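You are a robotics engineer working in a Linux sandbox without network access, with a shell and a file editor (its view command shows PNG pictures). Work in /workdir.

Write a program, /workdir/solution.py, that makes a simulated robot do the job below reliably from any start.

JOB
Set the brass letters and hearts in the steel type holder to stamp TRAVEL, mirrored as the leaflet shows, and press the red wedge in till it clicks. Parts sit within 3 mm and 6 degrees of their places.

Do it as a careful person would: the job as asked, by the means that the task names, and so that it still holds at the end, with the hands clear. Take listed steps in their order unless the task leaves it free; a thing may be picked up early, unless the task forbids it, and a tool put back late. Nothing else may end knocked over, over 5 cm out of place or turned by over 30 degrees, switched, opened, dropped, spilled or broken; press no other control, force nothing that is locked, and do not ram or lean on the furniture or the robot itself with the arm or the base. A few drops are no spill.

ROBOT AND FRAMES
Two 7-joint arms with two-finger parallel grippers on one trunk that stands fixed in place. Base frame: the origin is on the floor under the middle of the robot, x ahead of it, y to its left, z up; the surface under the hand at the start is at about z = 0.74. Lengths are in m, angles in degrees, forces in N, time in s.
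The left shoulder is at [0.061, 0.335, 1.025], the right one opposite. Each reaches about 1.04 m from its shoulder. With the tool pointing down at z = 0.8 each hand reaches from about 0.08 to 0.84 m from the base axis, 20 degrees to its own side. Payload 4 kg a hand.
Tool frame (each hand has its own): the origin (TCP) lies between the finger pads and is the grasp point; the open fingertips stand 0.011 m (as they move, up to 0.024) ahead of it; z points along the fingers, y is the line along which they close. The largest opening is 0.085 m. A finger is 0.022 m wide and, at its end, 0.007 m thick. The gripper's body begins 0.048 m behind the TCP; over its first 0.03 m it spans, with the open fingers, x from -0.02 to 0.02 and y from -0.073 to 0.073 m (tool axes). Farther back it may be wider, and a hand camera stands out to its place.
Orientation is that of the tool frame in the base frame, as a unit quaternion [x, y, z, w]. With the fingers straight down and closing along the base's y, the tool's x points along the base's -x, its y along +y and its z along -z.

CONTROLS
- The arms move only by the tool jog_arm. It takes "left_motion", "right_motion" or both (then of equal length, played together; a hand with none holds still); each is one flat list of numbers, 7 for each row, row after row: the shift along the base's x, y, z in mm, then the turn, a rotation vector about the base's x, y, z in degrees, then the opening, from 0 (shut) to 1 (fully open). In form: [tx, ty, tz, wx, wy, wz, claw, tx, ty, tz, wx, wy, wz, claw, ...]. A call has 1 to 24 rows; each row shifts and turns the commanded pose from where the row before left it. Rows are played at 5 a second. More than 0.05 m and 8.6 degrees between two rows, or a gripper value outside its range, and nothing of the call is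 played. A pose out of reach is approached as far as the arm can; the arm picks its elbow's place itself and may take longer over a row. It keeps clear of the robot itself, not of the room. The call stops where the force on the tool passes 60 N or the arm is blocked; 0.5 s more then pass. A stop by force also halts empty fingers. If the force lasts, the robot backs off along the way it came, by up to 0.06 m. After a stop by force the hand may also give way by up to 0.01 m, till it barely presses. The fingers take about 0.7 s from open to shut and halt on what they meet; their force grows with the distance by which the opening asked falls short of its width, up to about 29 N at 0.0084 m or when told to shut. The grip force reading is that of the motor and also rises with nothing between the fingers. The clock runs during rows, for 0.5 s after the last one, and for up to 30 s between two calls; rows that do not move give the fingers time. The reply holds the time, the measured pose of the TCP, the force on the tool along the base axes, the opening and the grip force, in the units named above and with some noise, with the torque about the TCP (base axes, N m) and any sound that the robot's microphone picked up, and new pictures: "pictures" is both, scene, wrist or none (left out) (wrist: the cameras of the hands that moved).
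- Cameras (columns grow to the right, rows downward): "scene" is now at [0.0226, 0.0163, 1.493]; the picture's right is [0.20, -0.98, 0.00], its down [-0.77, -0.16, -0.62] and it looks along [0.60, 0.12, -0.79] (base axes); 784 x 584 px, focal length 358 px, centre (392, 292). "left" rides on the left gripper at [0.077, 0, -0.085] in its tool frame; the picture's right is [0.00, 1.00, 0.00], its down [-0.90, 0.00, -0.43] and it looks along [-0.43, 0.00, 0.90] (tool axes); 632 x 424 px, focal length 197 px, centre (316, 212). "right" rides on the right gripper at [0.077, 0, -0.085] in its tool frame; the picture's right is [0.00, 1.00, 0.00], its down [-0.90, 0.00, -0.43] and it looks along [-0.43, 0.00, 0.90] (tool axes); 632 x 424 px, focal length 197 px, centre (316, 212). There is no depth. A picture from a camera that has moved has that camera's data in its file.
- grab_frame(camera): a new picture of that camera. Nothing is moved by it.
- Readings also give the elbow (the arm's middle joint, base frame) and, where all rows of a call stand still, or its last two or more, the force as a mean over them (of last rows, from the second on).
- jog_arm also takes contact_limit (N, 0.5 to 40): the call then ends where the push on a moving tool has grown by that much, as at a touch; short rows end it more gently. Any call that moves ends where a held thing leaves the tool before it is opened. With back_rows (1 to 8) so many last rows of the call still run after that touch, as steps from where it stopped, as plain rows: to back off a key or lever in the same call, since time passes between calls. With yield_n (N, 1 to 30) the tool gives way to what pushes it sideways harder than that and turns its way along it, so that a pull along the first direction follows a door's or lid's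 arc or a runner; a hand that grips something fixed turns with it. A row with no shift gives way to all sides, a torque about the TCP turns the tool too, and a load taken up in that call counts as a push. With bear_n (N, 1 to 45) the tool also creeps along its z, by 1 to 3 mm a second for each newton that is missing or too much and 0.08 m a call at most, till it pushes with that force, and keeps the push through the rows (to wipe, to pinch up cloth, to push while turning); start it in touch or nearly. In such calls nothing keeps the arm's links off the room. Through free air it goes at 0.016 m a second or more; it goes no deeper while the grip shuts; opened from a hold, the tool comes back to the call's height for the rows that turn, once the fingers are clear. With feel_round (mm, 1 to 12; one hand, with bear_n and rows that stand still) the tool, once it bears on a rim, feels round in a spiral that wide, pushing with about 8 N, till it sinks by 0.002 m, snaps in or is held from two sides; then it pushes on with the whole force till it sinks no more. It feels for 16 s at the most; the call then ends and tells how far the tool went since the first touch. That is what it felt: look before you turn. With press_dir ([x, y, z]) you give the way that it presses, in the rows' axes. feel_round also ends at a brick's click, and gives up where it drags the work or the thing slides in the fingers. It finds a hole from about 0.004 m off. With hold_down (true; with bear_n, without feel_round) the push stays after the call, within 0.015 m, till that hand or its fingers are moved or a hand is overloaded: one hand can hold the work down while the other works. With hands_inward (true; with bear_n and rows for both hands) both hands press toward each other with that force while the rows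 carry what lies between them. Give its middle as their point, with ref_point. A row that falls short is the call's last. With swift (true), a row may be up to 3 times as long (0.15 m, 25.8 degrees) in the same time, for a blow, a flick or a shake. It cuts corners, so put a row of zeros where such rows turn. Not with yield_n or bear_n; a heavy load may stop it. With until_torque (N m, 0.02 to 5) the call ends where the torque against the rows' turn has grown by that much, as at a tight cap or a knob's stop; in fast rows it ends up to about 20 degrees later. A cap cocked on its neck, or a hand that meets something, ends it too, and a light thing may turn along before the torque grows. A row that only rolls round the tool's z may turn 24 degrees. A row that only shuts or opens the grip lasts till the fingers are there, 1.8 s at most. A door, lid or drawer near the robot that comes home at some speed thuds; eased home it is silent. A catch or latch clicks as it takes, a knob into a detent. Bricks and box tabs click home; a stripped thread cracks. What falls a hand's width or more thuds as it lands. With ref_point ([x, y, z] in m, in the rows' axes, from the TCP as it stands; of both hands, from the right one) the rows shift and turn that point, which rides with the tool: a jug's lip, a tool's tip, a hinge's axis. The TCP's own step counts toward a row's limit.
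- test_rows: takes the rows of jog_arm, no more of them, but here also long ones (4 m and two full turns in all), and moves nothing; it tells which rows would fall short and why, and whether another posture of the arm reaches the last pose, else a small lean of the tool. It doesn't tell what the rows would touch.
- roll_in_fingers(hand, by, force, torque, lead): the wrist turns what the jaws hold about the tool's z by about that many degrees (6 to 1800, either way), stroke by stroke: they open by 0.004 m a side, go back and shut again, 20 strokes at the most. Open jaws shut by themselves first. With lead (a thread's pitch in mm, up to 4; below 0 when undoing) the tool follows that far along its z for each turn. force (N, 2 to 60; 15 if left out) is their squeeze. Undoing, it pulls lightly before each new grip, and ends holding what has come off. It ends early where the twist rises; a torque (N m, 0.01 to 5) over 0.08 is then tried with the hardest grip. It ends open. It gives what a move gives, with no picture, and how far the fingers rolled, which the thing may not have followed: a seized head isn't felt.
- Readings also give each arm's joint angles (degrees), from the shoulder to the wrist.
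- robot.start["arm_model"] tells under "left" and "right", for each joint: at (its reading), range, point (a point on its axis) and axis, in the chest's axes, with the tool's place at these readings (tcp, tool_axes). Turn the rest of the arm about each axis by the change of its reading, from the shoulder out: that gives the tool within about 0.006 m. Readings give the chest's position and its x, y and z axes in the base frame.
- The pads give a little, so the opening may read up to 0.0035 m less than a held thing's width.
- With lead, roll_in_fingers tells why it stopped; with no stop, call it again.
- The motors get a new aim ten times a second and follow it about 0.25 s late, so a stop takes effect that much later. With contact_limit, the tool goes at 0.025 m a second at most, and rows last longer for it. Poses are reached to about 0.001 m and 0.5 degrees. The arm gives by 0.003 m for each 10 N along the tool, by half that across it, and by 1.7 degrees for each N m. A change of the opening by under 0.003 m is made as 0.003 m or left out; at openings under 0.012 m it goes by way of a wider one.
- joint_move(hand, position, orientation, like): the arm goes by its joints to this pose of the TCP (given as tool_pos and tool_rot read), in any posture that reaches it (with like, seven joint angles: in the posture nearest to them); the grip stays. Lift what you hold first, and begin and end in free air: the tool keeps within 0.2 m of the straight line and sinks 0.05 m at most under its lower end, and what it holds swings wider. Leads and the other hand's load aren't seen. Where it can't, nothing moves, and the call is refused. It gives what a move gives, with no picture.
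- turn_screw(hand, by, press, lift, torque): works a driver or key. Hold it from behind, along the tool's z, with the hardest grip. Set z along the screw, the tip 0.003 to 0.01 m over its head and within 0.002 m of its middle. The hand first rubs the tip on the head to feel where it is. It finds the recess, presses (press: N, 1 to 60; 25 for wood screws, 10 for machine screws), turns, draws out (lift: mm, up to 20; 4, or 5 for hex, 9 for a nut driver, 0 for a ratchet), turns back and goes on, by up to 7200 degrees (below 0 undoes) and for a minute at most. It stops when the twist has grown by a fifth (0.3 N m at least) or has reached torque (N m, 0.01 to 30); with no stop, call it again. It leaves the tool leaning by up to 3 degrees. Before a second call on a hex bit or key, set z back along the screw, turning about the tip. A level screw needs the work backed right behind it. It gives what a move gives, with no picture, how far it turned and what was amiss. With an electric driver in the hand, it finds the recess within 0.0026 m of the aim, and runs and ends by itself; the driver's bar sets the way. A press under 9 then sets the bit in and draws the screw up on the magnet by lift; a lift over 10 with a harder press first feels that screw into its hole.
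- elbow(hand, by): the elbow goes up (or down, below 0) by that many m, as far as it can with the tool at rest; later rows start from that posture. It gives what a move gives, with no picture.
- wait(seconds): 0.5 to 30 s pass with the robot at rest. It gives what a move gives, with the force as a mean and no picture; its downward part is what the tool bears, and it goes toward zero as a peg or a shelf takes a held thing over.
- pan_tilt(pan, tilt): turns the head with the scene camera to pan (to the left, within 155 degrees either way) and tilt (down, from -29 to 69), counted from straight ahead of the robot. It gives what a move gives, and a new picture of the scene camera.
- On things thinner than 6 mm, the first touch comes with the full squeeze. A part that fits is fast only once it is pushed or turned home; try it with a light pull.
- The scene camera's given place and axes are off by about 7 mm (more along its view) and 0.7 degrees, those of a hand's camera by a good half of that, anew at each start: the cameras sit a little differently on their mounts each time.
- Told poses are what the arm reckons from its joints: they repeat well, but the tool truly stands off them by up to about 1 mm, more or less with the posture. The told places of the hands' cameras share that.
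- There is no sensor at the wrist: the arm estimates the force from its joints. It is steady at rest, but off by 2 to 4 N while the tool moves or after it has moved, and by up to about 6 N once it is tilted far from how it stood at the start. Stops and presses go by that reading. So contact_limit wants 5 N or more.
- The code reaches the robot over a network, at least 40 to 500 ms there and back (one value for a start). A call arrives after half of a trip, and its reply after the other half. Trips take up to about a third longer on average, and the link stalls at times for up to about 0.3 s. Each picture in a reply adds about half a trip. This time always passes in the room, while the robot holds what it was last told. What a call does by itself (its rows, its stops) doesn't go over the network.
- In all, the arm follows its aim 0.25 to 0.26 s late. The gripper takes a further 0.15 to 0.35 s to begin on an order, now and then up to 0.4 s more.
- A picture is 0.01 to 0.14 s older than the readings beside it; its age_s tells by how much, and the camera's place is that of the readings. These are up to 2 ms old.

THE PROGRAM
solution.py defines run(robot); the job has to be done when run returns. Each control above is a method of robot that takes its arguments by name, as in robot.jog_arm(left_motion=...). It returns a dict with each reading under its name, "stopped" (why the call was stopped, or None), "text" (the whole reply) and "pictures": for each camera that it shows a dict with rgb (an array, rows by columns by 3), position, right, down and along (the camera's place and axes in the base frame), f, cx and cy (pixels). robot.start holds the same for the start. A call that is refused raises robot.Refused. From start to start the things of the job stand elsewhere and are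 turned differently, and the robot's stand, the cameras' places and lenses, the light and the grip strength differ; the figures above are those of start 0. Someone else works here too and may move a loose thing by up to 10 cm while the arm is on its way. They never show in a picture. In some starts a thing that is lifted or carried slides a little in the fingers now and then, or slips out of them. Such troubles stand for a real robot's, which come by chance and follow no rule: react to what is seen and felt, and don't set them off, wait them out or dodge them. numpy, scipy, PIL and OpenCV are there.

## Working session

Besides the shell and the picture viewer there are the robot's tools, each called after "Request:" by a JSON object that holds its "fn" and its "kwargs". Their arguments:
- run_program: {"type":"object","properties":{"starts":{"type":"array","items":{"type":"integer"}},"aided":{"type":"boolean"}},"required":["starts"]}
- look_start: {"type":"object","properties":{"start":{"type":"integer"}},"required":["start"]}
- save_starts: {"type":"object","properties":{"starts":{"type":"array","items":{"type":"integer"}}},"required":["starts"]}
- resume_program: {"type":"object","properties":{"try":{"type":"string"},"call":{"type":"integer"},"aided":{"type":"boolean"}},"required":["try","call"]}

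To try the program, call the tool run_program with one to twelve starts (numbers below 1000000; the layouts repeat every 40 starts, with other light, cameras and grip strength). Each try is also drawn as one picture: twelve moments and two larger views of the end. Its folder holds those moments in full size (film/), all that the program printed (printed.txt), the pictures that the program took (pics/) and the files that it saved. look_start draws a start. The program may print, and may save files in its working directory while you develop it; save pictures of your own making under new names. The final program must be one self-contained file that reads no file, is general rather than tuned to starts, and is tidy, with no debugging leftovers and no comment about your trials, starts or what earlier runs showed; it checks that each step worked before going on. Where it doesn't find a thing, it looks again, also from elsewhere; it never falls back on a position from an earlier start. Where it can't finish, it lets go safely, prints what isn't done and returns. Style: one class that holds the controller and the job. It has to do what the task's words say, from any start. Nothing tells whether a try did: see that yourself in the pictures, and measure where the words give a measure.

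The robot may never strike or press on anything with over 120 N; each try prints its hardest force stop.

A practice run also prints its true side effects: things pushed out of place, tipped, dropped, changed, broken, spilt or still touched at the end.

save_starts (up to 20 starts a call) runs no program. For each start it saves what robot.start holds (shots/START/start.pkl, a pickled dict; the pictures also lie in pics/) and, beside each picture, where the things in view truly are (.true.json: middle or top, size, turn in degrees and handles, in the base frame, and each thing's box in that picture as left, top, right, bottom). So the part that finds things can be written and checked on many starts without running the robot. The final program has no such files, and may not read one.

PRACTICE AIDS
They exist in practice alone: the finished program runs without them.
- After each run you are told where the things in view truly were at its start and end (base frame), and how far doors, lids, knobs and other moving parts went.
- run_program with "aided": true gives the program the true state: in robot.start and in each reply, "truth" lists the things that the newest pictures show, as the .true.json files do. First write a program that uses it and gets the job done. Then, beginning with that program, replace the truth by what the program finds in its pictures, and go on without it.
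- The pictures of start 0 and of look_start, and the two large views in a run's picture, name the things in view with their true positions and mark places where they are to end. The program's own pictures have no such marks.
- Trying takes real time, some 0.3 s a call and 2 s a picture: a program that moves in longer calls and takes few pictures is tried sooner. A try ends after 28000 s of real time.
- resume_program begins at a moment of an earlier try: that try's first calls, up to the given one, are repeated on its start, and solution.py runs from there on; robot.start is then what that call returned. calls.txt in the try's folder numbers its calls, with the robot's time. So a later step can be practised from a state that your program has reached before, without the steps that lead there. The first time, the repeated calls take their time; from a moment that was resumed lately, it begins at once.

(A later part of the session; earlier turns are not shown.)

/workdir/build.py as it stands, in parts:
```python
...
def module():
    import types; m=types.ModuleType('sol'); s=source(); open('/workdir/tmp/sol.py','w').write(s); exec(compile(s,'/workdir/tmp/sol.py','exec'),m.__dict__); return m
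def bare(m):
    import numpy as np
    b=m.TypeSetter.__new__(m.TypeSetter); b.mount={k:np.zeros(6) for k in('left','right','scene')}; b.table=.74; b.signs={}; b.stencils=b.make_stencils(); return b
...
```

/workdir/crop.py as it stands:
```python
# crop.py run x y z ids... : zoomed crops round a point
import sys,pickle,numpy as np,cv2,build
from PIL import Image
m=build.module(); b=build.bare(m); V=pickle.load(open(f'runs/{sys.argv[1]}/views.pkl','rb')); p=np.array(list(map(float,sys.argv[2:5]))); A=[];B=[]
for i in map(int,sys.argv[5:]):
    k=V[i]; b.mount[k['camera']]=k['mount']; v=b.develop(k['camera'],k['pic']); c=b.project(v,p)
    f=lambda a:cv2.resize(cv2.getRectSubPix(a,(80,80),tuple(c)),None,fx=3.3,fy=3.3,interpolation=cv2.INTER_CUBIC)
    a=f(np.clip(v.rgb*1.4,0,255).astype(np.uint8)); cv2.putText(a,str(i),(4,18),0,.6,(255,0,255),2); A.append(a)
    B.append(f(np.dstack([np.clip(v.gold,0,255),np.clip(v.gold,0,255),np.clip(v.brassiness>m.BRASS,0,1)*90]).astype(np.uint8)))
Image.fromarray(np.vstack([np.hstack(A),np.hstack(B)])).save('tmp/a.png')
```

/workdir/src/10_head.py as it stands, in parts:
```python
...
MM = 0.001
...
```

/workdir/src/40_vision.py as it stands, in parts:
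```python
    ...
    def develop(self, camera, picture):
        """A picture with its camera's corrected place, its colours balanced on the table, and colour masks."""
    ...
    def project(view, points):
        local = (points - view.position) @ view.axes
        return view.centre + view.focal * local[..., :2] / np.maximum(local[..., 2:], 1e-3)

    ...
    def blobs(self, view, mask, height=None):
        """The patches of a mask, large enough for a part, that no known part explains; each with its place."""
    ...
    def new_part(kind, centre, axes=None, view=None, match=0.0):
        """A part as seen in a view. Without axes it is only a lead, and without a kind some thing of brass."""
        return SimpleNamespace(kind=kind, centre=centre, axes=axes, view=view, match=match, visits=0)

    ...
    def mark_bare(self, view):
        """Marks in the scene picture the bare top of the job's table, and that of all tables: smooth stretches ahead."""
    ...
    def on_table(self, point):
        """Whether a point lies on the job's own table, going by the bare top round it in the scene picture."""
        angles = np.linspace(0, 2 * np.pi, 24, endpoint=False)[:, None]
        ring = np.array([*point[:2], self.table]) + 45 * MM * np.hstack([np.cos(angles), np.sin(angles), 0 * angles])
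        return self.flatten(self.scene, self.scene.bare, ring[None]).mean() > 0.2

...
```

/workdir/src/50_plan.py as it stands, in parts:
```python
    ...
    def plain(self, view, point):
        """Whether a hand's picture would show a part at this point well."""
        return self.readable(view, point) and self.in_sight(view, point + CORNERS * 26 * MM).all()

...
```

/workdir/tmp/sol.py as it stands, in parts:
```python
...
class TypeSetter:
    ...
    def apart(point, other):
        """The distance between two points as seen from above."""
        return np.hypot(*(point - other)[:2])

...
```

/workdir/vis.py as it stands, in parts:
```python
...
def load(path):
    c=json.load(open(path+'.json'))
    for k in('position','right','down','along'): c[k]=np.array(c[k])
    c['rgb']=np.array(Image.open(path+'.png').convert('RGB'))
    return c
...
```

```bash
cd /workdir; for s in 4 6; do echo == $s; grep -v "  pic \|holder q 0.[12]" runs/016_start$s/log.txt | cut -c1-170 | head -40; done
```

```text
== 4
  15.2 table 0.74 0.7391
  35.2 mount right False 6 [0. 0. 0. 0. 0. 0.]
  51.8 mount right True 16 [ 3.3  -1.29  3.21 -0.09  0.22 -0.17]
  80.5 mount left False 7 [0. 0. 0. 0. 0. 0.]
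  96.8 mount left True 14 [ 2.33 -3.61  0.59 -0.13 -0.14 -0.22]
 112.7 PLAN heart right insert [ 0.64  -0.372  0.752] cost 0.4 yaw -47 lean 0 open 35 match 0.99 ('err', [0.7, 0.0, -0.5], (-0.1), 'tilt', 0) cpu 9
 141.1   down [ 2.5  0.2 -0.1] [-0.7 -0.8  1.8] None
 143.5   slid [-0.2  0.1 -0.1] [-0.9 -0.7  0.9] None
 149.6 LINE 1 heart(1.2,0.2,-0)
 152.3 PLAN L right insert [ 0.687 -0.095  0.752] cost 0.0 yaw -166 lean 0 open 35 match 0.96 ('err', [-0.1, 0.9, -0.5], (-0.2), 'tilt', 0) cpu 10
 169.9 !! DEV DROP L [ 0.625 -0.089  0.841]
 169.9 !! ASIDE
 169.9 !! LOST L [ 0.625 -0.088  0.841]
 176.1 LINE 1 heart(1.5,0.2,1)
 208.4   !! play right False None  [  7.8 -23.5   4.9] [175.4, -80.3, 90.6, 57.4, 81.5, 94.7, 56.6] 0.0399
 211.6   !! play right False None  [  0.2 -36.2   5.1] [175.1, -79.9, 89.9, 65.0, 80.8, 93.9, 29.4] 0.0399
 212.5   !! play right False None  [ 19.8 -37.7   5.4] [175.2, -79.0, 91.6, 65.0, 79.4, 92.9, 29.0] 0.0399
 213.3   !! play right False None  [ 33.6 -41.6   5.3] [175.4, -79.8, 90.0, 65.9, 80.6, 93.8, 24.2] 0.0399
 218.0   !! play right False None  [  5.7 -28.6   5.4] [175.3, -79.0, 91.0, 67.8, 79.3, 92.7, 39.2] 0.0399
 218.8   !! play right False None  [-12.4 -35.9   5.2] [175.5, -79.1, 91.0, 67.5, 79.3, 92.8, 39.9] 0.0399
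 219.7   !! play right False None  [-27.2 -48.5   5.2] [175.5, -79.1, 91.1, 67.2, 79.3, 92.8, 40.1] 0.0399
 220.5   !! play right False None  [-71.7 -28.6   5.3] [175.5, -79.1, 91.1, 67.0, 79.4, 92.8, 40.3] 0.0399
 221.4   !! play right False None  [-59.5 -32.8  10.6] [175.3, -79.7, 90.0, 67.2, 80.9, 92.5, 39.1] 0.0399
 222.4   !! play right False None  [-29.6 -28.   13.1] [175.4, -77.1, 95.1, 67.1, 77.5, 86.9, 33.2] 0.0399
 223.7   !! play right False None  [22.1 -6.7  5.6] [175.3, -73.7, 97.7, 77.5, 73.3, 85.2, 19.4] 0.0399
 230.7   !! play right False None  [-19.3 -66.7   4.1] [175.3, -77.1, 92.1, 78.9, 76.8, 90.1, -22.0] 0.0399
 231.8   !! play right False None  [ -5.9 -83.    5.3] [175.3, -78.8, 89.2, 78.8, 78.9, 92.4, -22.8] 0.0399
 232.7   !! play right False None  [   2.  -100.8    5.1] [175.4, -78.0, 90.5, 79.2, 78.4, 91.2, -23.9] 0.0399
 236.8   !! play right False None  [-38.5 -45.    5. ] [175.4, -75.4, 92.5, 86.8, 75.2, 87.9, -24.5] 0.0399
 237.6   !! play right False None  [-54.9 -37.6   5.2] [175.3, -74.0, 94.4, 86.5, 73.7, 86.2, -23.2] 0.0399
 238.5   !! play right False None  [-72.  -35.7   5.2] [175.3, -74.2, 94.4, 86.0, 73.8, 86.4, -22.2] 0.0399
 328.0   !! play right False None  [ 11.  -48.4   5.2] [175.4, -80.4, 90.5, 59.1, 84.4, 87.3, 62.0] 0.0399
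 328.9   !! play right False None  [ -4.1 -59.3   1.1] [175.6, -80.4, 90.6, 58.8, 84.3, 87.2, 62.1] 0.0399
 340.1   !! play right False None  [-23.1  -9.2  11.9] [175.4, -79.4, 94.1, 55.6, 83.1, 83.4, 27.8] 0.0399
 341.1   !! play right False None  [ 24.5 -22.8   4.7] [175.2, -79.9, 92.7, 56.1, 84.5, 84.1, 26.8] 0.0399
 342.2   !! play right False None  [  9.2 -11.6   5.9] [175.2, -80.6, 91.0, 56.1, 86.0, 85.2, 26.3] 0.0399
 347.6   !! play right False None  [  5.5 -35.3   9.2] [175.3, -79.6, 89.8, 73.8, 85.4, 84.6, 32.4] 0.0399
 348.4   !! play right False None  [-12.8 -42.6   6. ] [175.3, -78.9, 91.0, 73.8, 84.3, 83.7, 32.5] 0.0399
 349.3   !! play right False None  [-27.3 -54.6   2.5] [175.3, -77.6, 93.2, 73.5, 82.4, 81.9, 33.5] 0.0399
 350.2   !! play right False None  [ 58.2 -25.7   5.6] [175.3, -76.8, 94.5, 73.7, 81.1, 80.9, 33.5] 0.0399
== 6
  25.8 table 0.74 0.7407
  41.1 mount left True 10 [-3.39  2.69 -1.9   0.55  0.23 -0.13]
  82.8 mount right True 11 [-1.03 -2.25  2.48 -0.37 -0.24  0.2 ]
 110.2 PLAN heart right goal [ 0.768 -0.142  0.752] cost 8.3 yaw -121 lean 12 open 28 match 0.98 ('err', [0.0, 0.2, -0.5], (-0.5), 'tilt', 0) cpu 7
 146.5 PLAN heart left insert [0.48  0.001 0.752] cost 0.0 yaw -89 lean 0 open 35 match 0.99 ('err', [-0.1, 0.1, -0.5], (1.0), 'tilt', 0) cpu 8
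 168.9   down [ 3.   0.7 -0.1] [-1.6  0.1  0.1] None
 171.4   slid [-0.2  0.2  0.1] [-0.9 -1.  -0.3] None
 177.5 LINE 1 heart(-0.6,-0.2,0)
 181.0 PLAN L left goal [0.809 0.047 0.752] cost 9.5 yaw 171 lean 25 open 35 match 0.99 ('err', [-0.7, 0.2, -0.5], (-0.9), 'tilt', 0) cpu 10
 204.8 PLAN L left insert [ 0.479 -0.001  0.752] cost 0.0 yaw 90 lean 0 open 35 match 0.98 ('err', [-0.5, 1.2, -0.5], (0.1), 'tilt', 0) cpu 11
 229.2 !! DEV DROP L [0.709 0.128 0.825]
 229.2 !! ASIDE
 229.2 !! LOST L [0.709 0.128 0.825]
 237.7 LINE 1 heart(-0.0,-0.0,1)
 239.9   type 1 [0.71  0.13  0.748] [-1.  0.  0.] -1.51 None
 242.4   type 2 [0.711 0.131 0.762] [0.67 0.74 0.01] -0.94 None
 245.7   type 3 [0.71  0.131 0.761] [-0.87  0.5   0.06] -0.96 None
 250.4   type 4 [0.71  0.131 0.761] [-0.53  0.02  0.85] -1.04 ('L', array([-0.23,  0.97,  0.02]), (-1.23), ('err', [-0.5, 1.9, -2.9], (-82.5), 'tilt', 49))
 256.3 PLAN L left goal [0.71  0.131 0.761] cost 7.7 yaw 100 lean 0 open 41 match -1.07 ('err', [-0.9, 2.1, -2.9], (-86.3), 'tilt', 49) cpu 14
 265.4   !! play left False stopped in row 3 (left hand): the held thing left the tool; the commanded pose is now the measured one  [] [14.3, 65.4, -10.3, 42.0, 9.8, 72.1
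 265.4 !! LOST L [0.715 0.123 0.802]
 268.1 !! TAKE FAILED None 0.0367
 269.8   type 1 [0.709 0.129 0.748] [-1.  0.  0.] -1.53 None
 272.6   type 2 [0.709 0.129 0.763] [0.49 0.87 0.02] -0.91 None
 275.8   type 3 [0.71  0.128 0.761] [ 0.05 -0.42  0.91] -1.12 ('L', array([ 0.91, -0.07,  0.42]), (-1.28), ('err', [-1.0, 0.1, -1.7], (176.9), 'tilt', 59))
 281.6 !! no plan/confirm
 283.2   type 1 [0.709 0.129 0.748] [-1.  0.  0.] -1.35 None
 285.3   type 2 [0.71  0.128 0.763] [ 0.42 -0.02  0.91] -1.03 None
 294.2   type 3 [0.709 0.128 0.76 ] [0.09 0.93 0.36] -1.03 None
 296.4   type 4 [0.71  0.128 0.76 ] [ 0.12 -0.41  0.9 ] -0.9 ('heart', array([0.91, 0.02, 0.41]), (-1.07), ('err', [-1.7, -22.1, 0.4], (-70.2), 'tilt', 0))
```

```bash
cd /workdir; for s in 8 43; do echo == $s; grep -v "  pic \|holder q 0.[12]" runs/016_start$s/log.txt | cut -c1-170 | head -42; done
```

```text
== 8
  20.9 table 0.74 0.7394
  37.6 mount left True 9 [ 3.06 -0.58 -8.42 -0.13 -0.32 -0.21]
  63.1 PLAN heart left insert [0.395 0.245 0.752] cost 0.0 yaw 176 lean 0 open 35 match 0.99 ('err', [-0.7, 1.2, -0.5], (0.4), 'tilt', 0) cpu 6
  85.0 !! DEV DROP heart [0.53  0.231 0.825]
  85.0 !! ASIDE
  85.0 !! LOST heart [0.53  0.232 0.825]
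  91.3 LINE 0 
  94.7 PLAN heart left goal [0.526 0.235 0.752] cost 14.3 yaw -165 lean 12 open 28 match 0.99 ('err', [0.4, 0.9, -0.5], (0.1), 'tilt', 0) cpu 8
 120.4 PLAN heart left insert [0.46  0.101 0.752] cost 0.0 yaw -90 lean 0 open 35 match 0.99 ('err', [0.1, 0.6, -0.5], (0.3), 'tilt', 0) cpu 8
 142.8   down [ 3.1 -0.  -0.2] [ 2.5 -3.1  1.3] None
 145.5   slid [ 0.3  0.2 -0.2] [ 2.4 -4.4  0.1] None
 152.3 LINE 1 heart(0.0,-0.2,0)
 181.5 mount right True 16 [ 0.28  0.21  1.57 -0.27 -0.01  0.44]
 190.0 PLAN L right insert [ 0.655 -0.049  0.752] cost 1.0 yaw 64 lean 6 open 35 match 0.98 ('err', [-0.3, 0.2, -0.5], (-0.3), 'tilt', 0) cpu 12
 212.5   !! play right False stopped in row 5 (right hand): the held thing left the tool; the commanded pose is now the measured one  [  61.4 -159.4  -31.4] [44.9, 58.4, 
 212.5 !! ASIDE
 212.5 !! LOST L [0.621 0.027 0.842]
 219.8 LINE 1 heart(-0.4,-0.2,1)
 235.3 PLAN L left insert [ 0.641 -0.013  0.752] cost 0.0 yaw -112 lean 0 open 35 match 0.98 ('err', [-0.5, 0.4, -0.5], (-0.1), 'tilt', 0) cpu 13
 261.4   down [2.7 0.6 0.3] [-1.2  1.8  1.8] None
 264.1   slid [0.4 0.4 0.4] [ 0.3 -0.5  0.1] None
 270.8 LINE 2 heart(-0.1,-0.2,-0) L(0.1,-0.4,1)
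 274.3 PLAN E left insert [0.405 0.031 0.752] cost 0.0 yaw 166 lean 0 open 35 match 0.98 ('err', [0.7, 0.3, -0.5], (0.4), 'tilt', 0) cpu 14
 290.6   !! play left False stopped in row 4 (left hand): the held thing left the tool; the commanded pose is now the measured one  [-131.6  -68.3  -16.5] [78.2, 56.2, 73
 290.6 !! ASIDE
 290.6 !! LOST E [0.429 0.046 0.828]
 295.6 LINE 2 heart(-0.6,-0.1,-0) L(-0.2,-0.2,-0)
 298.9   type 1 [0.446 0.066 0.752] [0. 0. 1.] -0.41 None
 301.9   type 2 [0.446 0.066 0.751] [0. 1. 0.] -0.74 None
 305.5   type 3 [0.446 0.066 0.752] [0. 0. 1.] -0.76 None
 310.1   type 4 [0.446 0.066 0.752] [0. 0. 1.] -0.73 ('E', array([-0.36, -0.93,  0.  ]), (-0.81), ('err', [-0.2, 1.0, 0.5], (0.6), 'tilt', 90))
 313.9 PLAN E left goal [0.446 0.066 0.752] cost 0.5 yaw -111 lean 55 open 30 match -0.60 ('err', [-0.2, 0.7, 0.5], (1.0), 'tilt', 90) cpu 17
 333.8 !! DEV DROP E [0.457 0.065 0.825]
 333.8 !! LOST E [0.457 0.064 0.825]
 341.1   type 1 [0.506 0.06  0.748] [-1.  0.  0.] -0.64 None
 344.2   type 2 [0.506 0.06  0.748] [-1.  0.  0.] -0.7 None
 347.8   type 3 [0.506 0.06  0.748] [-1.  0.  0.] -0.71 None
 352.4   type 4 [0.506 0.06  0.748] [-1.  0.  0.] -0.72 None
 356.1   type 5 [0.506 0.06  0.748] [-1.  0.  0.] -0.74 ('E', array([ 0.93, -0.37,  0.  ]), (-0.78), ('err', [-0.2, 0.7, 0.3], (-96.5), 'tilt', 90))
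 363.5 PLAN E left goal [0.506 0.06  0.748] cost 7.4 yaw 158 lean 0 open 35 match -0.64 ('err', [-0.2, 0.8, 0.3], (-96.9), 'tilt', 90) cpu 21
 389.3   type 1 [0.46  0.061 0.748] [-1.  0.  0.] -0.74 None
 392.6   type 2 [0.46  0.061 0.748] [-1.  0.  0.] -2.12 None
== 43
  17.4 table 0.74 0.7387
  35.3 mount right False 8 [0. 0. 0. 0. 0. 0.]
  55.7 mount right True 22 [-0.66 -5.18  6.65 -0.1   0.02  0.12]
  91.1 mount left True 12 [ 2.5  -1.62  5.26 -0.03  0.32 -0.69]
 117.0 PLAN heart right insert [ 0.609 -0.232  0.752] cost 0.0 yaw -108 lean 0 open 35 match 0.98 ('err', [0.2, -0.3, -0.5], (0.1), 'tilt', 0) cpu 9
 135.6   !! play right False stopped in row 5 (right hand): the held thing left the tool; the commanded pose is now the measured one  [0.1 0.9 0.3] [27.0, 57.4, -22.4, 61
 135.6 !! ASIDE
 135.6 !! LOST heart [0.561 0.044 0.811]
 145.3 LINE 0 
 148.1   type 1 [0.561 0.024 0.748] [-1.  0.  0.] -0.55 None
 151.2   type 2 [0.561 0.024 0.748] [-1.  0.  0.] -1.23 None
 155.4   type 3 [0.559 0.027 0.748] [-1.  0.  0.] -1.71 None
 159.2   type 4 [0.562 0.025 0.748] [-1.  0.  0.] -2.1 None
 163.8   type 5 [0.561 0.027 0.752] [0. 0. 1.] -2.05 None
 167.4   type 1 [0.561 0.024 0.748] [-1.  0.  0.] -0.56 None
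 171.8   type 2 [0.56  0.025 0.756] [-0.41  0.02  0.91] -1.01 None
 175.7   type 3 [0.561 0.025 0.755] [-1.  0. -0.] -0.73 ('heart', array([-0.03, -1.  , -0.  ]), (-0.83), ('err', [0.6, 0.4, -0.6], (-4.9), 'tilt', 90))
 180.9 PLAN heart right goal [0.561 0.024 0.755] cost 18.6 yaw -90 lean 0 open 35 match -0.66 ('err', [0.6, 0.0, -0.6], (-3.4), 'tilt', 90) cpu 16
 202.5   type 1 [ 0.461 -0.     0.748] [-1.  0.  0.] -0.72 None
 205.6   type 2 [0.461 0.    0.748] [-1.  0.  0.] -0.79 None
 209.2   type 3 [0.461 0.    0.748] [-1.  0.  0.] -0.74 ('heart', array([ 0.02, -1.  ,  0.  ]), (-0.78), ('err', [0.6, 0.1, -0.3], (-94.9), 'tilt', 90))
 213.0 PLAN heart right goal [0.461 0.    0.748] cost 1.0 yaw 91 lean 35 open 35 match -0.65 ('err', [0.8, 0.2, -0.3], (-95.1), 'tilt', 90) cpu 17
 231.9   !! play right False stopped in row 1 (right hand): the held thing left the tool; the commanded pose is now the measured one  [-17.8  -4.7  24.7] [9.2, 43.2, -13.
 231.9 !! LOST heart [ 0.46  -0.015  0.805]
 237.6   type 1 [0.466 0.001 0.748] [-1.  0.  0.] -0.65 None
 242.9   type 2 [0.466 0.001 0.748] [-1.  0.  0.] -0.64 None
 246.6   type 3 [0.466 0.001 0.748] [-1.  0.  0.] -0.67 ('heart', array([-0.05, -1.  ,  0.  ]), (-0.77), ('err', [0.9, 0.0, -0.3], (-95.7), 'tilt', 90))
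 252.3 PLAN heart right goal [0.466 0.001 0.748] cost 0.7 yaw 87 lean 35 open 35 match -0.65 ('err', [0.7, 0.1, -0.3], (-95.8), 'tilt', 90) cpu 18
 285.5 PLAN heart right insert [ 0.461 -0.     0.752] cost 0.0 yaw -73 lean 0 open 35 match 0.99 ('err', [1.2, -0.1, -0.5], (0.2), 'tilt', 0) cpu 19
 311.6   down [ 2.8 -0.2  0.1] [-1.  -0.2 -0.7] None
 314.5   slid [ 0.2 -0.3  0. ] [-0.9 -3.  -0.5] None
 321.5 LINE 1 heart(-0.6,-0.1,0)
 331.1 PLAN L left insert [0.62  0.15  0.752] cost 0.0 yaw 125 lean 0 open 35 match 0.99 ('err', [0.4, -0.6, -0.5], (-0.1), 'tilt', 0) cpu 20
 354.1 !! DEV DROP L [ 0.562 -0.037  0.845]
 354.1 !! ASIDE
 354.1 !! LOST L [ 0.562 -0.037  0.845]
 360.9 LINE 1 heart(-0.8,-0.2,1)
 369.5   type 1 [ 0.563 -0.021  0.748] [-1.  0.  0.] -1.6 None
 373.1   type 2 [ 0.562 -0.021  0.758] [0.63 0.78 0.04] -0.87 None
 376.9   type 3 [ 0.561 -0.02   0.759] [-0.68  0.73 -0.06] -0.97 None
 381.8   type 4 [ 0.561 -0.02   0.759] [-0.63  0.07  0.77] -1.01 None
 385.9   type 5 [ 0.562 -0.02   0.76 ] [-0.74  0.67 -0.05] -1.05 ('L', array([ 0.67, -0.01, -0.74]), (-1.71), ('err', [1.4, -0.2, -1.4], (175.0), 'tilt', 128))
```

```bash
cd /workdir; echo == 8; grep -v "  pic \|holder q 0.[12]" runs/016_start8/log.txt | cut -c1-150 | sed -n 43,75p; echo == 21;  grep -v "  pic \|holder q 0.[12]\|  down\|  slid" runs/016_start21/log.txt | cut -c1-150 | sed -n 4,60p
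```

```text
== 8
 396.4   type 3 [0.46  0.061 0.748] [-1.  0.  0.] -1.78 None
 401.0   type 4 [0.46  0.061 0.748] [-1.  0.  0.] -1.59 None
 404.6   type 5 [0.46  0.061 0.748] [-1.  0.  0.] -1.49 ('E', array([ 0.,  0., -1.]), (-1.76), ('err', [-0.0, 2.3, 0.3], (1.7), 'tilt', 90))
 408.7 PLAN E left goal [0.461 0.061 0.748] cost 1.4 yaw -180 lean 35 open 30 match -1.11 ('err', [0.6, 1.9, 0.3], (1.0), 'tilt', 90) cpu 25
 423.4 !! TAKE FAILED None 0.0251
 426.1   type 1 [0.46  0.062 0.748] [-1.  0.  0.] -0.67 None
 429.0   type 2 [0.46  0.062 0.748] [-1.  0.  0.] -1.91 None
 432.8   type 3 [0.46  0.062 0.748] [-1.  0.  0.] -1.61 None
 435.4   type 4 [0.46  0.062 0.748] [-1.  0.  0.] -1.43 None
 439.0   type 4 [0.46  0.062 0.748] [-1.  0.  0.] -1.43 ('E', array([ 0., -0., -1.]), (-1.7), ('err', [0.0, 2.2, 0.3], (-0.5), 'tilt', 90))
 442.5 PLAN E left goal [0.46  0.061 0.748] cost 1.4 yaw 180 lean 35 open 30 match -1.08 ('err', [0.5, 1.4, 0.3], (1.0), 'tilt', 90) cpu 27
 453.7 !! TAKE FAILED None 0.0251
 456.3   type 1 [0.46  0.062 0.748] [-1.  0.  0.] -0.62 None
 459.8   type 2 [0.46  0.063 0.748] [-1.  0.  0.] -0.71 None
 463.3   type 3 [0.46  0.063 0.748] [-1.  0.  0.] -0.78 None
 468.0   type 4 [0.46  0.063 0.748] [-1.  0.  0.] -0.77 None
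 471.7   type 5 [0.46  0.063 0.748] [-1.  0.  0.] -1.46 ('E', array([ 0.,  0., -1.]), (-1.75), ('err', [-0.0, 2.0, 0.3], (1.3), 'tilt', 90))
 475.7 PLAN E left goal [0.46  0.062 0.748] cost 1.4 yaw 180 lean 35 open 30 match -1.08 ('err', [0.2, 1.5, 0.3], (1.0), 'tilt', 90) cpu 30
 489.3 !! TAKE FAILED None 0.0251
 492.0   type 1 [0.46  0.063 0.748] [-1.  0.  0.] -0.65 None
 495.3   type 2 [0.46  0.064 0.748] [-1.  0.  0.] -0.73 None
 498.9   type 3 [0.46  0.063 0.748] [-1.  0.  0.] -0.81 None
 503.5   type 4 [0.46  0.064 0.748] [-1.  0.  0.] -0.79 None
 507.1   type 4 [0.46  0.064 0.748] [-1.  0.  0.] -0.79 ('E', array([ 0.,  0., -1.]), (-1.31), ('err', [0.1, 1.6, 0.3], (2.4), 'tilt', 90))
 510.8 PLAN E left goal [0.46  0.063 0.748] cost 1.4 yaw 180 lean 35 open 30 match -1.09 ('err', [0.3, 1.3, 0.3], (0.9), 'tilt', 90) cpu 33
 527.9 !! TAKE FAILED None 0.0251
 530.6   type 1 [0.46  0.064 0.748] [-1.  0.  0.] -0.72 None
 533.9   type 2 [0.46  0.064 0.748] [-1.  0.  0.] -0.73 None
 537.4   type 3 [0.46  0.064 0.748] [-1.  0.  0.] -0.78 None
 541.2   type 4 [0.46  0.064 0.748] [-1.  0.  0.] -0.81 None
 544.9   type 5 [0.46  0.064 0.748] [-1.  0.  0.] -0.83 ('E', array([ 0.,  0., -1.]), (-1.29), ('err', [0.0, 2.1, 0.3], (3.5), 'tilt', 90))
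 549.0 PLAN E left goal [0.46  0.064 0.748] cost 1.4 yaw -180 lean 35 open 30 match -1.08 ('err', [0.2, 1.9, 0.3], (0.0), 'tilt', 90) cpu 36
 562.5 !! TAKE FAILED None 0.0251
== 21
  87.9 mount left True 9 [-0.52 -1.67 -7.96 -0.03 -0.47 -0.1 ]
  97.0 PLAN heart left insert [0.518 0.13  0.752] cost 0.0 yaw -131 lean 0 open 35 match 0.98 ('err', [1.3, -0.3, -0.5], (0.3), 'tilt', 0) cpu 8
 115.4   !! play left False stopped in row 5 (left hand): the held thing left the tool; the commanded pose is now the measured one  [-33.9  86.5   4.9
 115.4 !! ASIDE
 115.4 !! LOST heart [0.549 0.037 0.825]
 120.8 LINE 0 
 127.3 PLAN heart left insert [0.538 0.087 0.752] cost 0.0 yaw -142 lean 0 open 35 match 0.98 ('err', [0.9, -0.5, -0.5], (0.6), 'tilt', 0) cpu 9
 144.8 !! DEV DROP heart [0.554 0.031 0.825]
 144.8 !! ASIDE
 144.8 !! LOST heart [0.554 0.031 0.825]
 150.0 LINE 0 
 155.6   type 1 [0.555 0.073 0.748] [-1.  0.  0.] -1.07 None
 158.6   type 2 [0.555 0.072 0.739] [-0.6  -0.29  0.75] -1.55 None
 162.2   type 3 [0.556 0.073 0.748] [-1.  0.  0.] -1.99 None
 166.7   type 4 [0.556 0.073 0.748] [-1.  0.  0.] -1.81 None
 170.3   type 5 [0.555 0.073 0.748] [-1.  0.  0.] -1.71 None
 207.6   type 1 [0.555 0.073 0.748] [-1.  0.  0.] -1.06 None
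 211.7   type 2 [0.556 0.073 0.739] [-0.73 -0.32  0.6 ] -1.68 None
 215.5   type 3 [0.555 0.073 0.748] [-1.  0.  0.] -2.07 None
 220.4   type 4 [0.555 0.073 0.748] [-1.  0.  0.] -1.88 None
 224.0   type 5 [0.555 0.073 0.748] [-1.  0.  0.] -1.76 None
 274.7 PLAN heart right insert [ 0.598 -0.332  0.752] cost 0.0 yaw 71 lean 0 open 35 match 0.98 ('err', [-0.4, 0.9, -0.5], (-0.5), 'tilt', 0) cpu 17
 296.5 !! DEV DROP heart [ 0.643 -0.158  0.839]
 296.5 !! ASIDE
 296.5 !! LOST heart [ 0.643 -0.157  0.839]
 301.9 LINE 0 
 307.2   type 1 [ 0.578 -0.158  0.748] [-1.  0.  0.] -0.82 None
 310.1   type 2 [ 0.578 -0.158  0.748] [-1.  0.  0.] -0.92 None
 313.8   type 3 [ 0.578 -0.158  0.748] [-1.  0.  0.] -0.84 None
 318.6   type 4 [ 0.578 -0.158  0.748] [-1.  0.  0.] -0.79 ('heart', array([-0.98,  0.19,  0.  ]), (-0.92), ('err', [0.2, 0.4, -0.3], (89.2), 'tilt', 
 391.7 PLAN heart right goal [ 0.578 -0.158  0.748] cost 0.7 yaw -11 lean 35 open 35 match -0.83 ('err', [0.0, 0.1, -0.3], (88.9), 'tilt', 90) cpu 24
 506.2 PLAN heart right insert [0.48  0.    0.752] cost 0.0 yaw 149 lean 0 open 35 match 0.98 ('err', [-0.1, 0.1, -0.5], (0.5), 'tilt', 0) cpu 27
 524.1   !! play right False stopped in row 10 (right hand): the held thing left the tool; the commanded pose is now the measured one  [-84.9  41.4  -
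 524.1 !! ASIDE
 524.1 !! LOST heart [ 0.575 -0.045  0.836]
 529.8 LINE 0 
 535.3   type 1 [ 0.537 -0.058  0.748] [-1.  0.  0.] -0.87 None
 538.5   type 2 [ 0.538 -0.058  0.748] [-1.  0.  0.] -0.89 None
 542.0   type 3 [ 0.538 -0.057  0.748] [-1.  0.  0.] -0.9 None
 546.5   type 4 [ 0.538 -0.057  0.748] [-1.  0.  0.] -0.86 ('heart', array([-0.33, -0.95,  0.  ]), (-0.87), ('err', [-0.4, 1.4, -0.3], (-84.0), 'tilt'
 657.0 PLAN heart right goal [ 0.537 -0.057  0.748] cost 0.8 yaw 71 lean 35 open 35 match -0.87 ('err', [-0.8, 1.7, -0.3], (-83.7), 'tilt', 90) cpu 34
 761.5 PLAN heart right insert [0.48  0.001 0.752] cost 0.0 yaw -69 lean 0 open 35 match 0.98 ('err', [-0.6, 0.8, -0.5], (-0.2), 'tilt', 0) cpu 38
 793.8 LINE 1 heart(-0.3,0.0,1)
 807.4 PLAN L left insert [0.712 0.146 0.752] cost 0.1 yaw -102 lean 0 open 35 match 0.97 ('err', [0.4, 0.0, -0.5], (-0.5), 'tilt', 0) cpu 39
 842.6 LINE 2 heart(-0.5,-0.3,0) L(-0.4,-0.2,0)
 861.2 PLAN E right insert [ 0.638 -0.399  0.752] cost 4.0 yaw -24 lean 6 open 35 match 0.98 ('err', [0.1, 1.0, -0.5], (-0.4), 'tilt', 0) cpu 41
 895.2 !! DEV DROP E [ 0.662 -0.086  0.833]
 895.2 !! ASIDE
 895.2 !! LOST E [ 0.661 -0.086  0.834]
 904.7 LINE 2 heart(-0.4,0.1,1) L(-0.4,0.2,-0)
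 907.6   type 1 [ 0.66  -0.094  0.748] [-1.  0.  0.] -1.42 None
 910.3   type 2 [ 0.661 -0.094  0.755] [ 0.54  0.83 -0.12] -0.89 None
 913.9   type 3 [ 0.661 -0.094  0.757] [-0.92 -0.39  0.05] -1.0 None
 940.0   type 1 [ 0.66  -0.094  0.748] [-1.  0.  0.] -1.48 None
 943.6   type 2 [ 0.661 -0.094  0.757] [ 0.61  0.79 -0.05] -0.96 None
 947.4   type 3 [ 0.661 -0.094  0.757] [-0.94 -0.33  0.04] -1.07 None
1007.1   type 1 [ 0.66  -0.094  0.748] [-1.  0.  0.] -1.51 None
```

```bash
cd /workdir; echo == 4; sed -n '/DEV DROP/,$p' runs/016_start4/log.txt | cut -c1-130 | head -24; python - <<'E'
import pickle,numpy as np
V=pickle.load(open('runs/016_start4/views.pkl','rb'))
for i in range(26,42):
    k=V[i]; print(i,k['camera'],None if k['pose'] is None else k['pose'][0].round(2),[(p[0],p[1][:2].round(2).tolist()) for p in k['parts'] if p[2] is None and p[0] is None and abs(p[1][1]+.08)<.15])
E
```

```text
== 4
 169.9 !! DEV DROP L [ 0.625 -0.089  0.841]
 169.9 !! ASIDE
 169.9 !! LOST L [ 0.625 -0.088  0.841]
 176.1   pic 27 right ['view_holder', 'read_line']
 176.1   holder q 0.214 moved [-0.2  0.2] -0.0 ('err', [-0.8, 0.3], (0.1))
 176.1 LINE 1 heart(1.5,0.2,1)
 179.1   pic 28 right ['look_at', 'examine', 'find']
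 181.7   pic 29 right ['look_at', 'find']
 183.6   pic 30 right ['look_at', 'find']
 185.9   pic 31 right ['look_at', 'find']
 188.9   pic 32 right ['look_at', 'examine', 'find']
 192.4   pic 33 right ['look_at', 'examine', 'find']
 199.0   pic 34 scene ['survey', 'find']
 203.4   pic 35 right ['look_at', 'find']
 205.6   pic 36 right ['look_at', 'find']
 208.4   !! play right False None  [  7.8 -23.5   4.9] [175.4, -80.3, 90.6, 57.4, 81.5, 94.7, 56.6] 0.0399
 210.3   pic 37 right ['look_at', 'find']
 211.6   !! play right False None  [  0.2 -36.2   5.1] [175.1, -79.9, 89.9, 65.0, 80.8, 93.9, 29.4] 0.0399
 212.5   !! play right False None  [ 19.8 -37.7   5.4] [175.2, -79.0, 91.6, 65.0, 79.4, 92.9, 29.0] 0.0399
 213.3   !! play right False None  [ 33.6 -41.6   5.3] [175.4, -79.8, 90.0, 65.9, 80.6, 93.8, 24.2] 0.0399
 215.6   pic 38 right ['look_at', 'find']
 218.0   !! play right False None  [  5.7 -28.6   5.4] [175.3, -79.0, 91.0, 67.8, 79.3, 92.7, 39.2] 0.0399
 218.8   !! play right False None  [-12.4 -35.9   5.2] [175.5, -79.1, 91.0, 67.5, 79.3, 92.8, 39.9] 0.0399
 219.7   !! play right False None  [-27.2 -48.5   5.2] [175.5, -79.1, 91.1, 67.2, 79.3, 92.8, 40.1] 0.0399
26 right [ 0.61 -0.11  0.82] [(None, [0.26, -0.04]), (None, [0.77, -0.05])]
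27 right [ 0.53 -0.09  0.82] [(None, [0.26, -0.04]), (None, [0.77, -0.05]), (None, [0.63, -0.09])]
28 right [ 0.69 -0.05  0.82] [(None, [0.26, -0.04]), (None, [0.77, -0.05])]
29 right [ 0.55 -0.04  0.82] [(None, [0.26, -0.04])]
30 right [ 0.59 -0.04  0.82] [(None, [0.26, -0.04])]
31 right [ 0.47 -0.09  0.82] [(None, [0.26, -0.04])]
32 right [ 0.43 -0.34  0.82] [(None, [0.26, -0.04])]
33 right [ 0.18 -0.04  0.82] [(None, [0.26, -0.04])]
34 scene None []
35 right [ 0.65 -0.12  0.82] [(None, [0.26, 0.01]), (None, [0.26, -0.07])]
36 right [ 0.69 -0.2   0.82] [(None, [0.26, 0.01]), (None, [0.26, -0.07])]
37 right [ 0.63 -0.08  0.82] [(None, [0.26, 0.01]), (None, [0.26, -0.07])]
38 right [ 0.66 -0.28  0.82] [(None, [0.26, 0.01]), (None, [0.26, -0.07])]
39 right [ 0.53 -0.04  0.82] [(None, [0.26, 0.01]), (None, [0.26, -0.07])]
40 right [ 0.49 -0.24  0.82] [(None, [0.26, 0.01]), (None, [0.26, -0.07])]
41 right [ 0.42 -0.15  0.82] [(None, [0.26, 0.01]), (None, [0.26, -0.07])]
```

```bash
cd /workdir; python crop.py 016_start4 .513 -.079 .751 27 29 31 34 39; cp tmp/a.png tmp/b.png; grep -n "pic" runs/016_start8/log.txt | awk '$2>388 && $2<409' ; grep -n "pic" runs/016_start21/log.txt | awk '$2>154 && $2<171'
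```

```text
91: 389.3   pic 42 left ['look_at', 'examine', 'find']
93: 392.6   pic 43 left ['look_at', 'examine', 'find']
95: 396.4   pic 44 left ['look_at', 'examine', 'find']
97: 401.0   pic 45 left ['look_at', 'examine', 'find']
99: 404.6   pic 46 left ['look_at', 'examine', 'find']
101: 408.7   pic 47 left ['look_at', 'confirm']
42: 155.6   pic 24 left ['look_at', 'examine', 'find']
44: 158.6   pic 25 left ['look_at', 'examine', 'find']
46: 162.2   pic 26 left ['look_at', 'examine', 'find']
48: 166.7   pic 27 left ['look_at', 'examine', 'find']
50: 170.3   pic 28 left ['look_at', 'examine', 'find']
```

View /workdir/tmp/b.png

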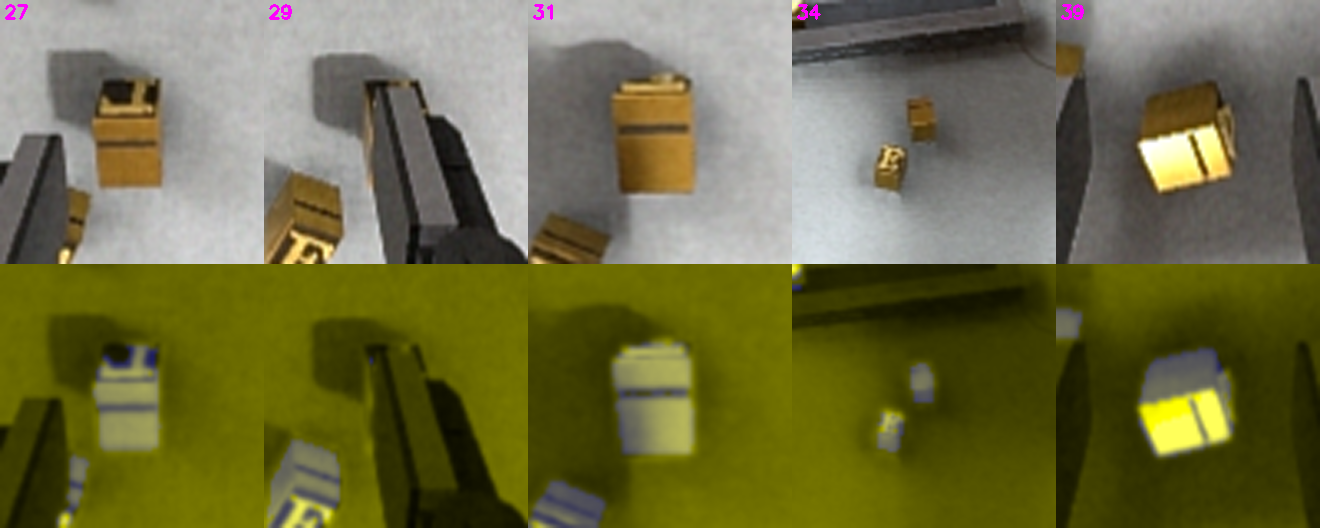

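```bash
cd /workdir; cat > t18.py <<'E'
import pickle,numpy as np,build,sys,cv2
m=build.module(); MM=.001; b=build.bare(m)
V=pickle.load(open('runs/016_start4/views.pkl','rb')); L=np.array([.513,-.079,.751])
def load(i):
    k=V[i]; b.mount[k['camera']]=k['mount']; b.holder=k['holder']; b.parts=[b.new_part(*p) for p in k['parts']]
    return b.develop(k['camera'],k['pic'])
b.scene=load(34); b.mark_bare(b.scene); print(V[34]['mount'],[(p.kind,p.centre.round(3)) for p in b.parts])
for i in (34,27,28,30,31,39,41):
    v=load(i); lev=m.BRASS*(.6 if i==34 else 1)
    print(i,b.project(v,L).round(),b.plain(v,L),[(x.centre.round(3),round(x.size,3),b.on_table(x.centre)) for x in b.blobs(v,v.brassiness>lev) if b.apart(x.centre,L)<.05])
from PIL import Image
s=b.scene; im=np.clip(s.rgb,0,255).astype(np.uint8); im[s.bare]=im[s.bare]//2+np.array([0,0,100],np.uint8); Image.fromarray(im).save('tmp/b.png')
E
python t18.py; python crop.py 016_start8 .46 .061 .748 42 43 44 45 46; cp tmp/a.png tmp/c.png; python crop.py 016_start21 .554 .074 .748 24 25 26 27 28; python -c "
from PIL import Image; import numpy as np
Image.fromarray(np.vstack([np.array(Image.open('/workdir/tmp/'+f)) for f in ('c.png','a.png')])).save('/workdir/tmp/a.png')"
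```

```text
[-6.50459842  4.91591085 -3.63338825  0.          0.          0.        ] [('A', array([ 0.502, -0.338,  0.752])), ('heart', array([ 0.509, -0.082,  0.752])), ('V', array([0.679, 0.065, 0.752])), ('F', array([ 0.705, -0.17 ,  0.752])), ('K', array([ 0.605, -0.24 ,  0.752])), ('T', array([ 0.755, -0.05 ,  0.752])), ('Y', array([0.717, 0.13 , 0.752])), ('P', array([0.717, 0.01 , 0.752])), ('heart', array([ 0.61 , -0.001,  0.76 ])), ('E', array([ 0.476, -0.053,  0.752])), ('R', array([0.564, 0.215, 0.752])), ('heart', array([0.711, 0.277, 0.752])), (None, array([ 0.245, -0.611,  0.752])), (None, array([ 0.62 , -0.664,  0.752])), (None, array([ 0.609, -0.545,  0.752])), ('wedge', array([ 0.752, -0.123,  0.752]))]
34 [388. 277.] False []
27 [298. 237.] False []
28 [334. 344.] False []
30 [344. 283.] False []
31 [302. 165.] True [(array([ 0.513, -0.077,  0.752]), np.float64(0.021), np.True_)]
39 [309. 254.] False []
41 [362.  56.] True []
```

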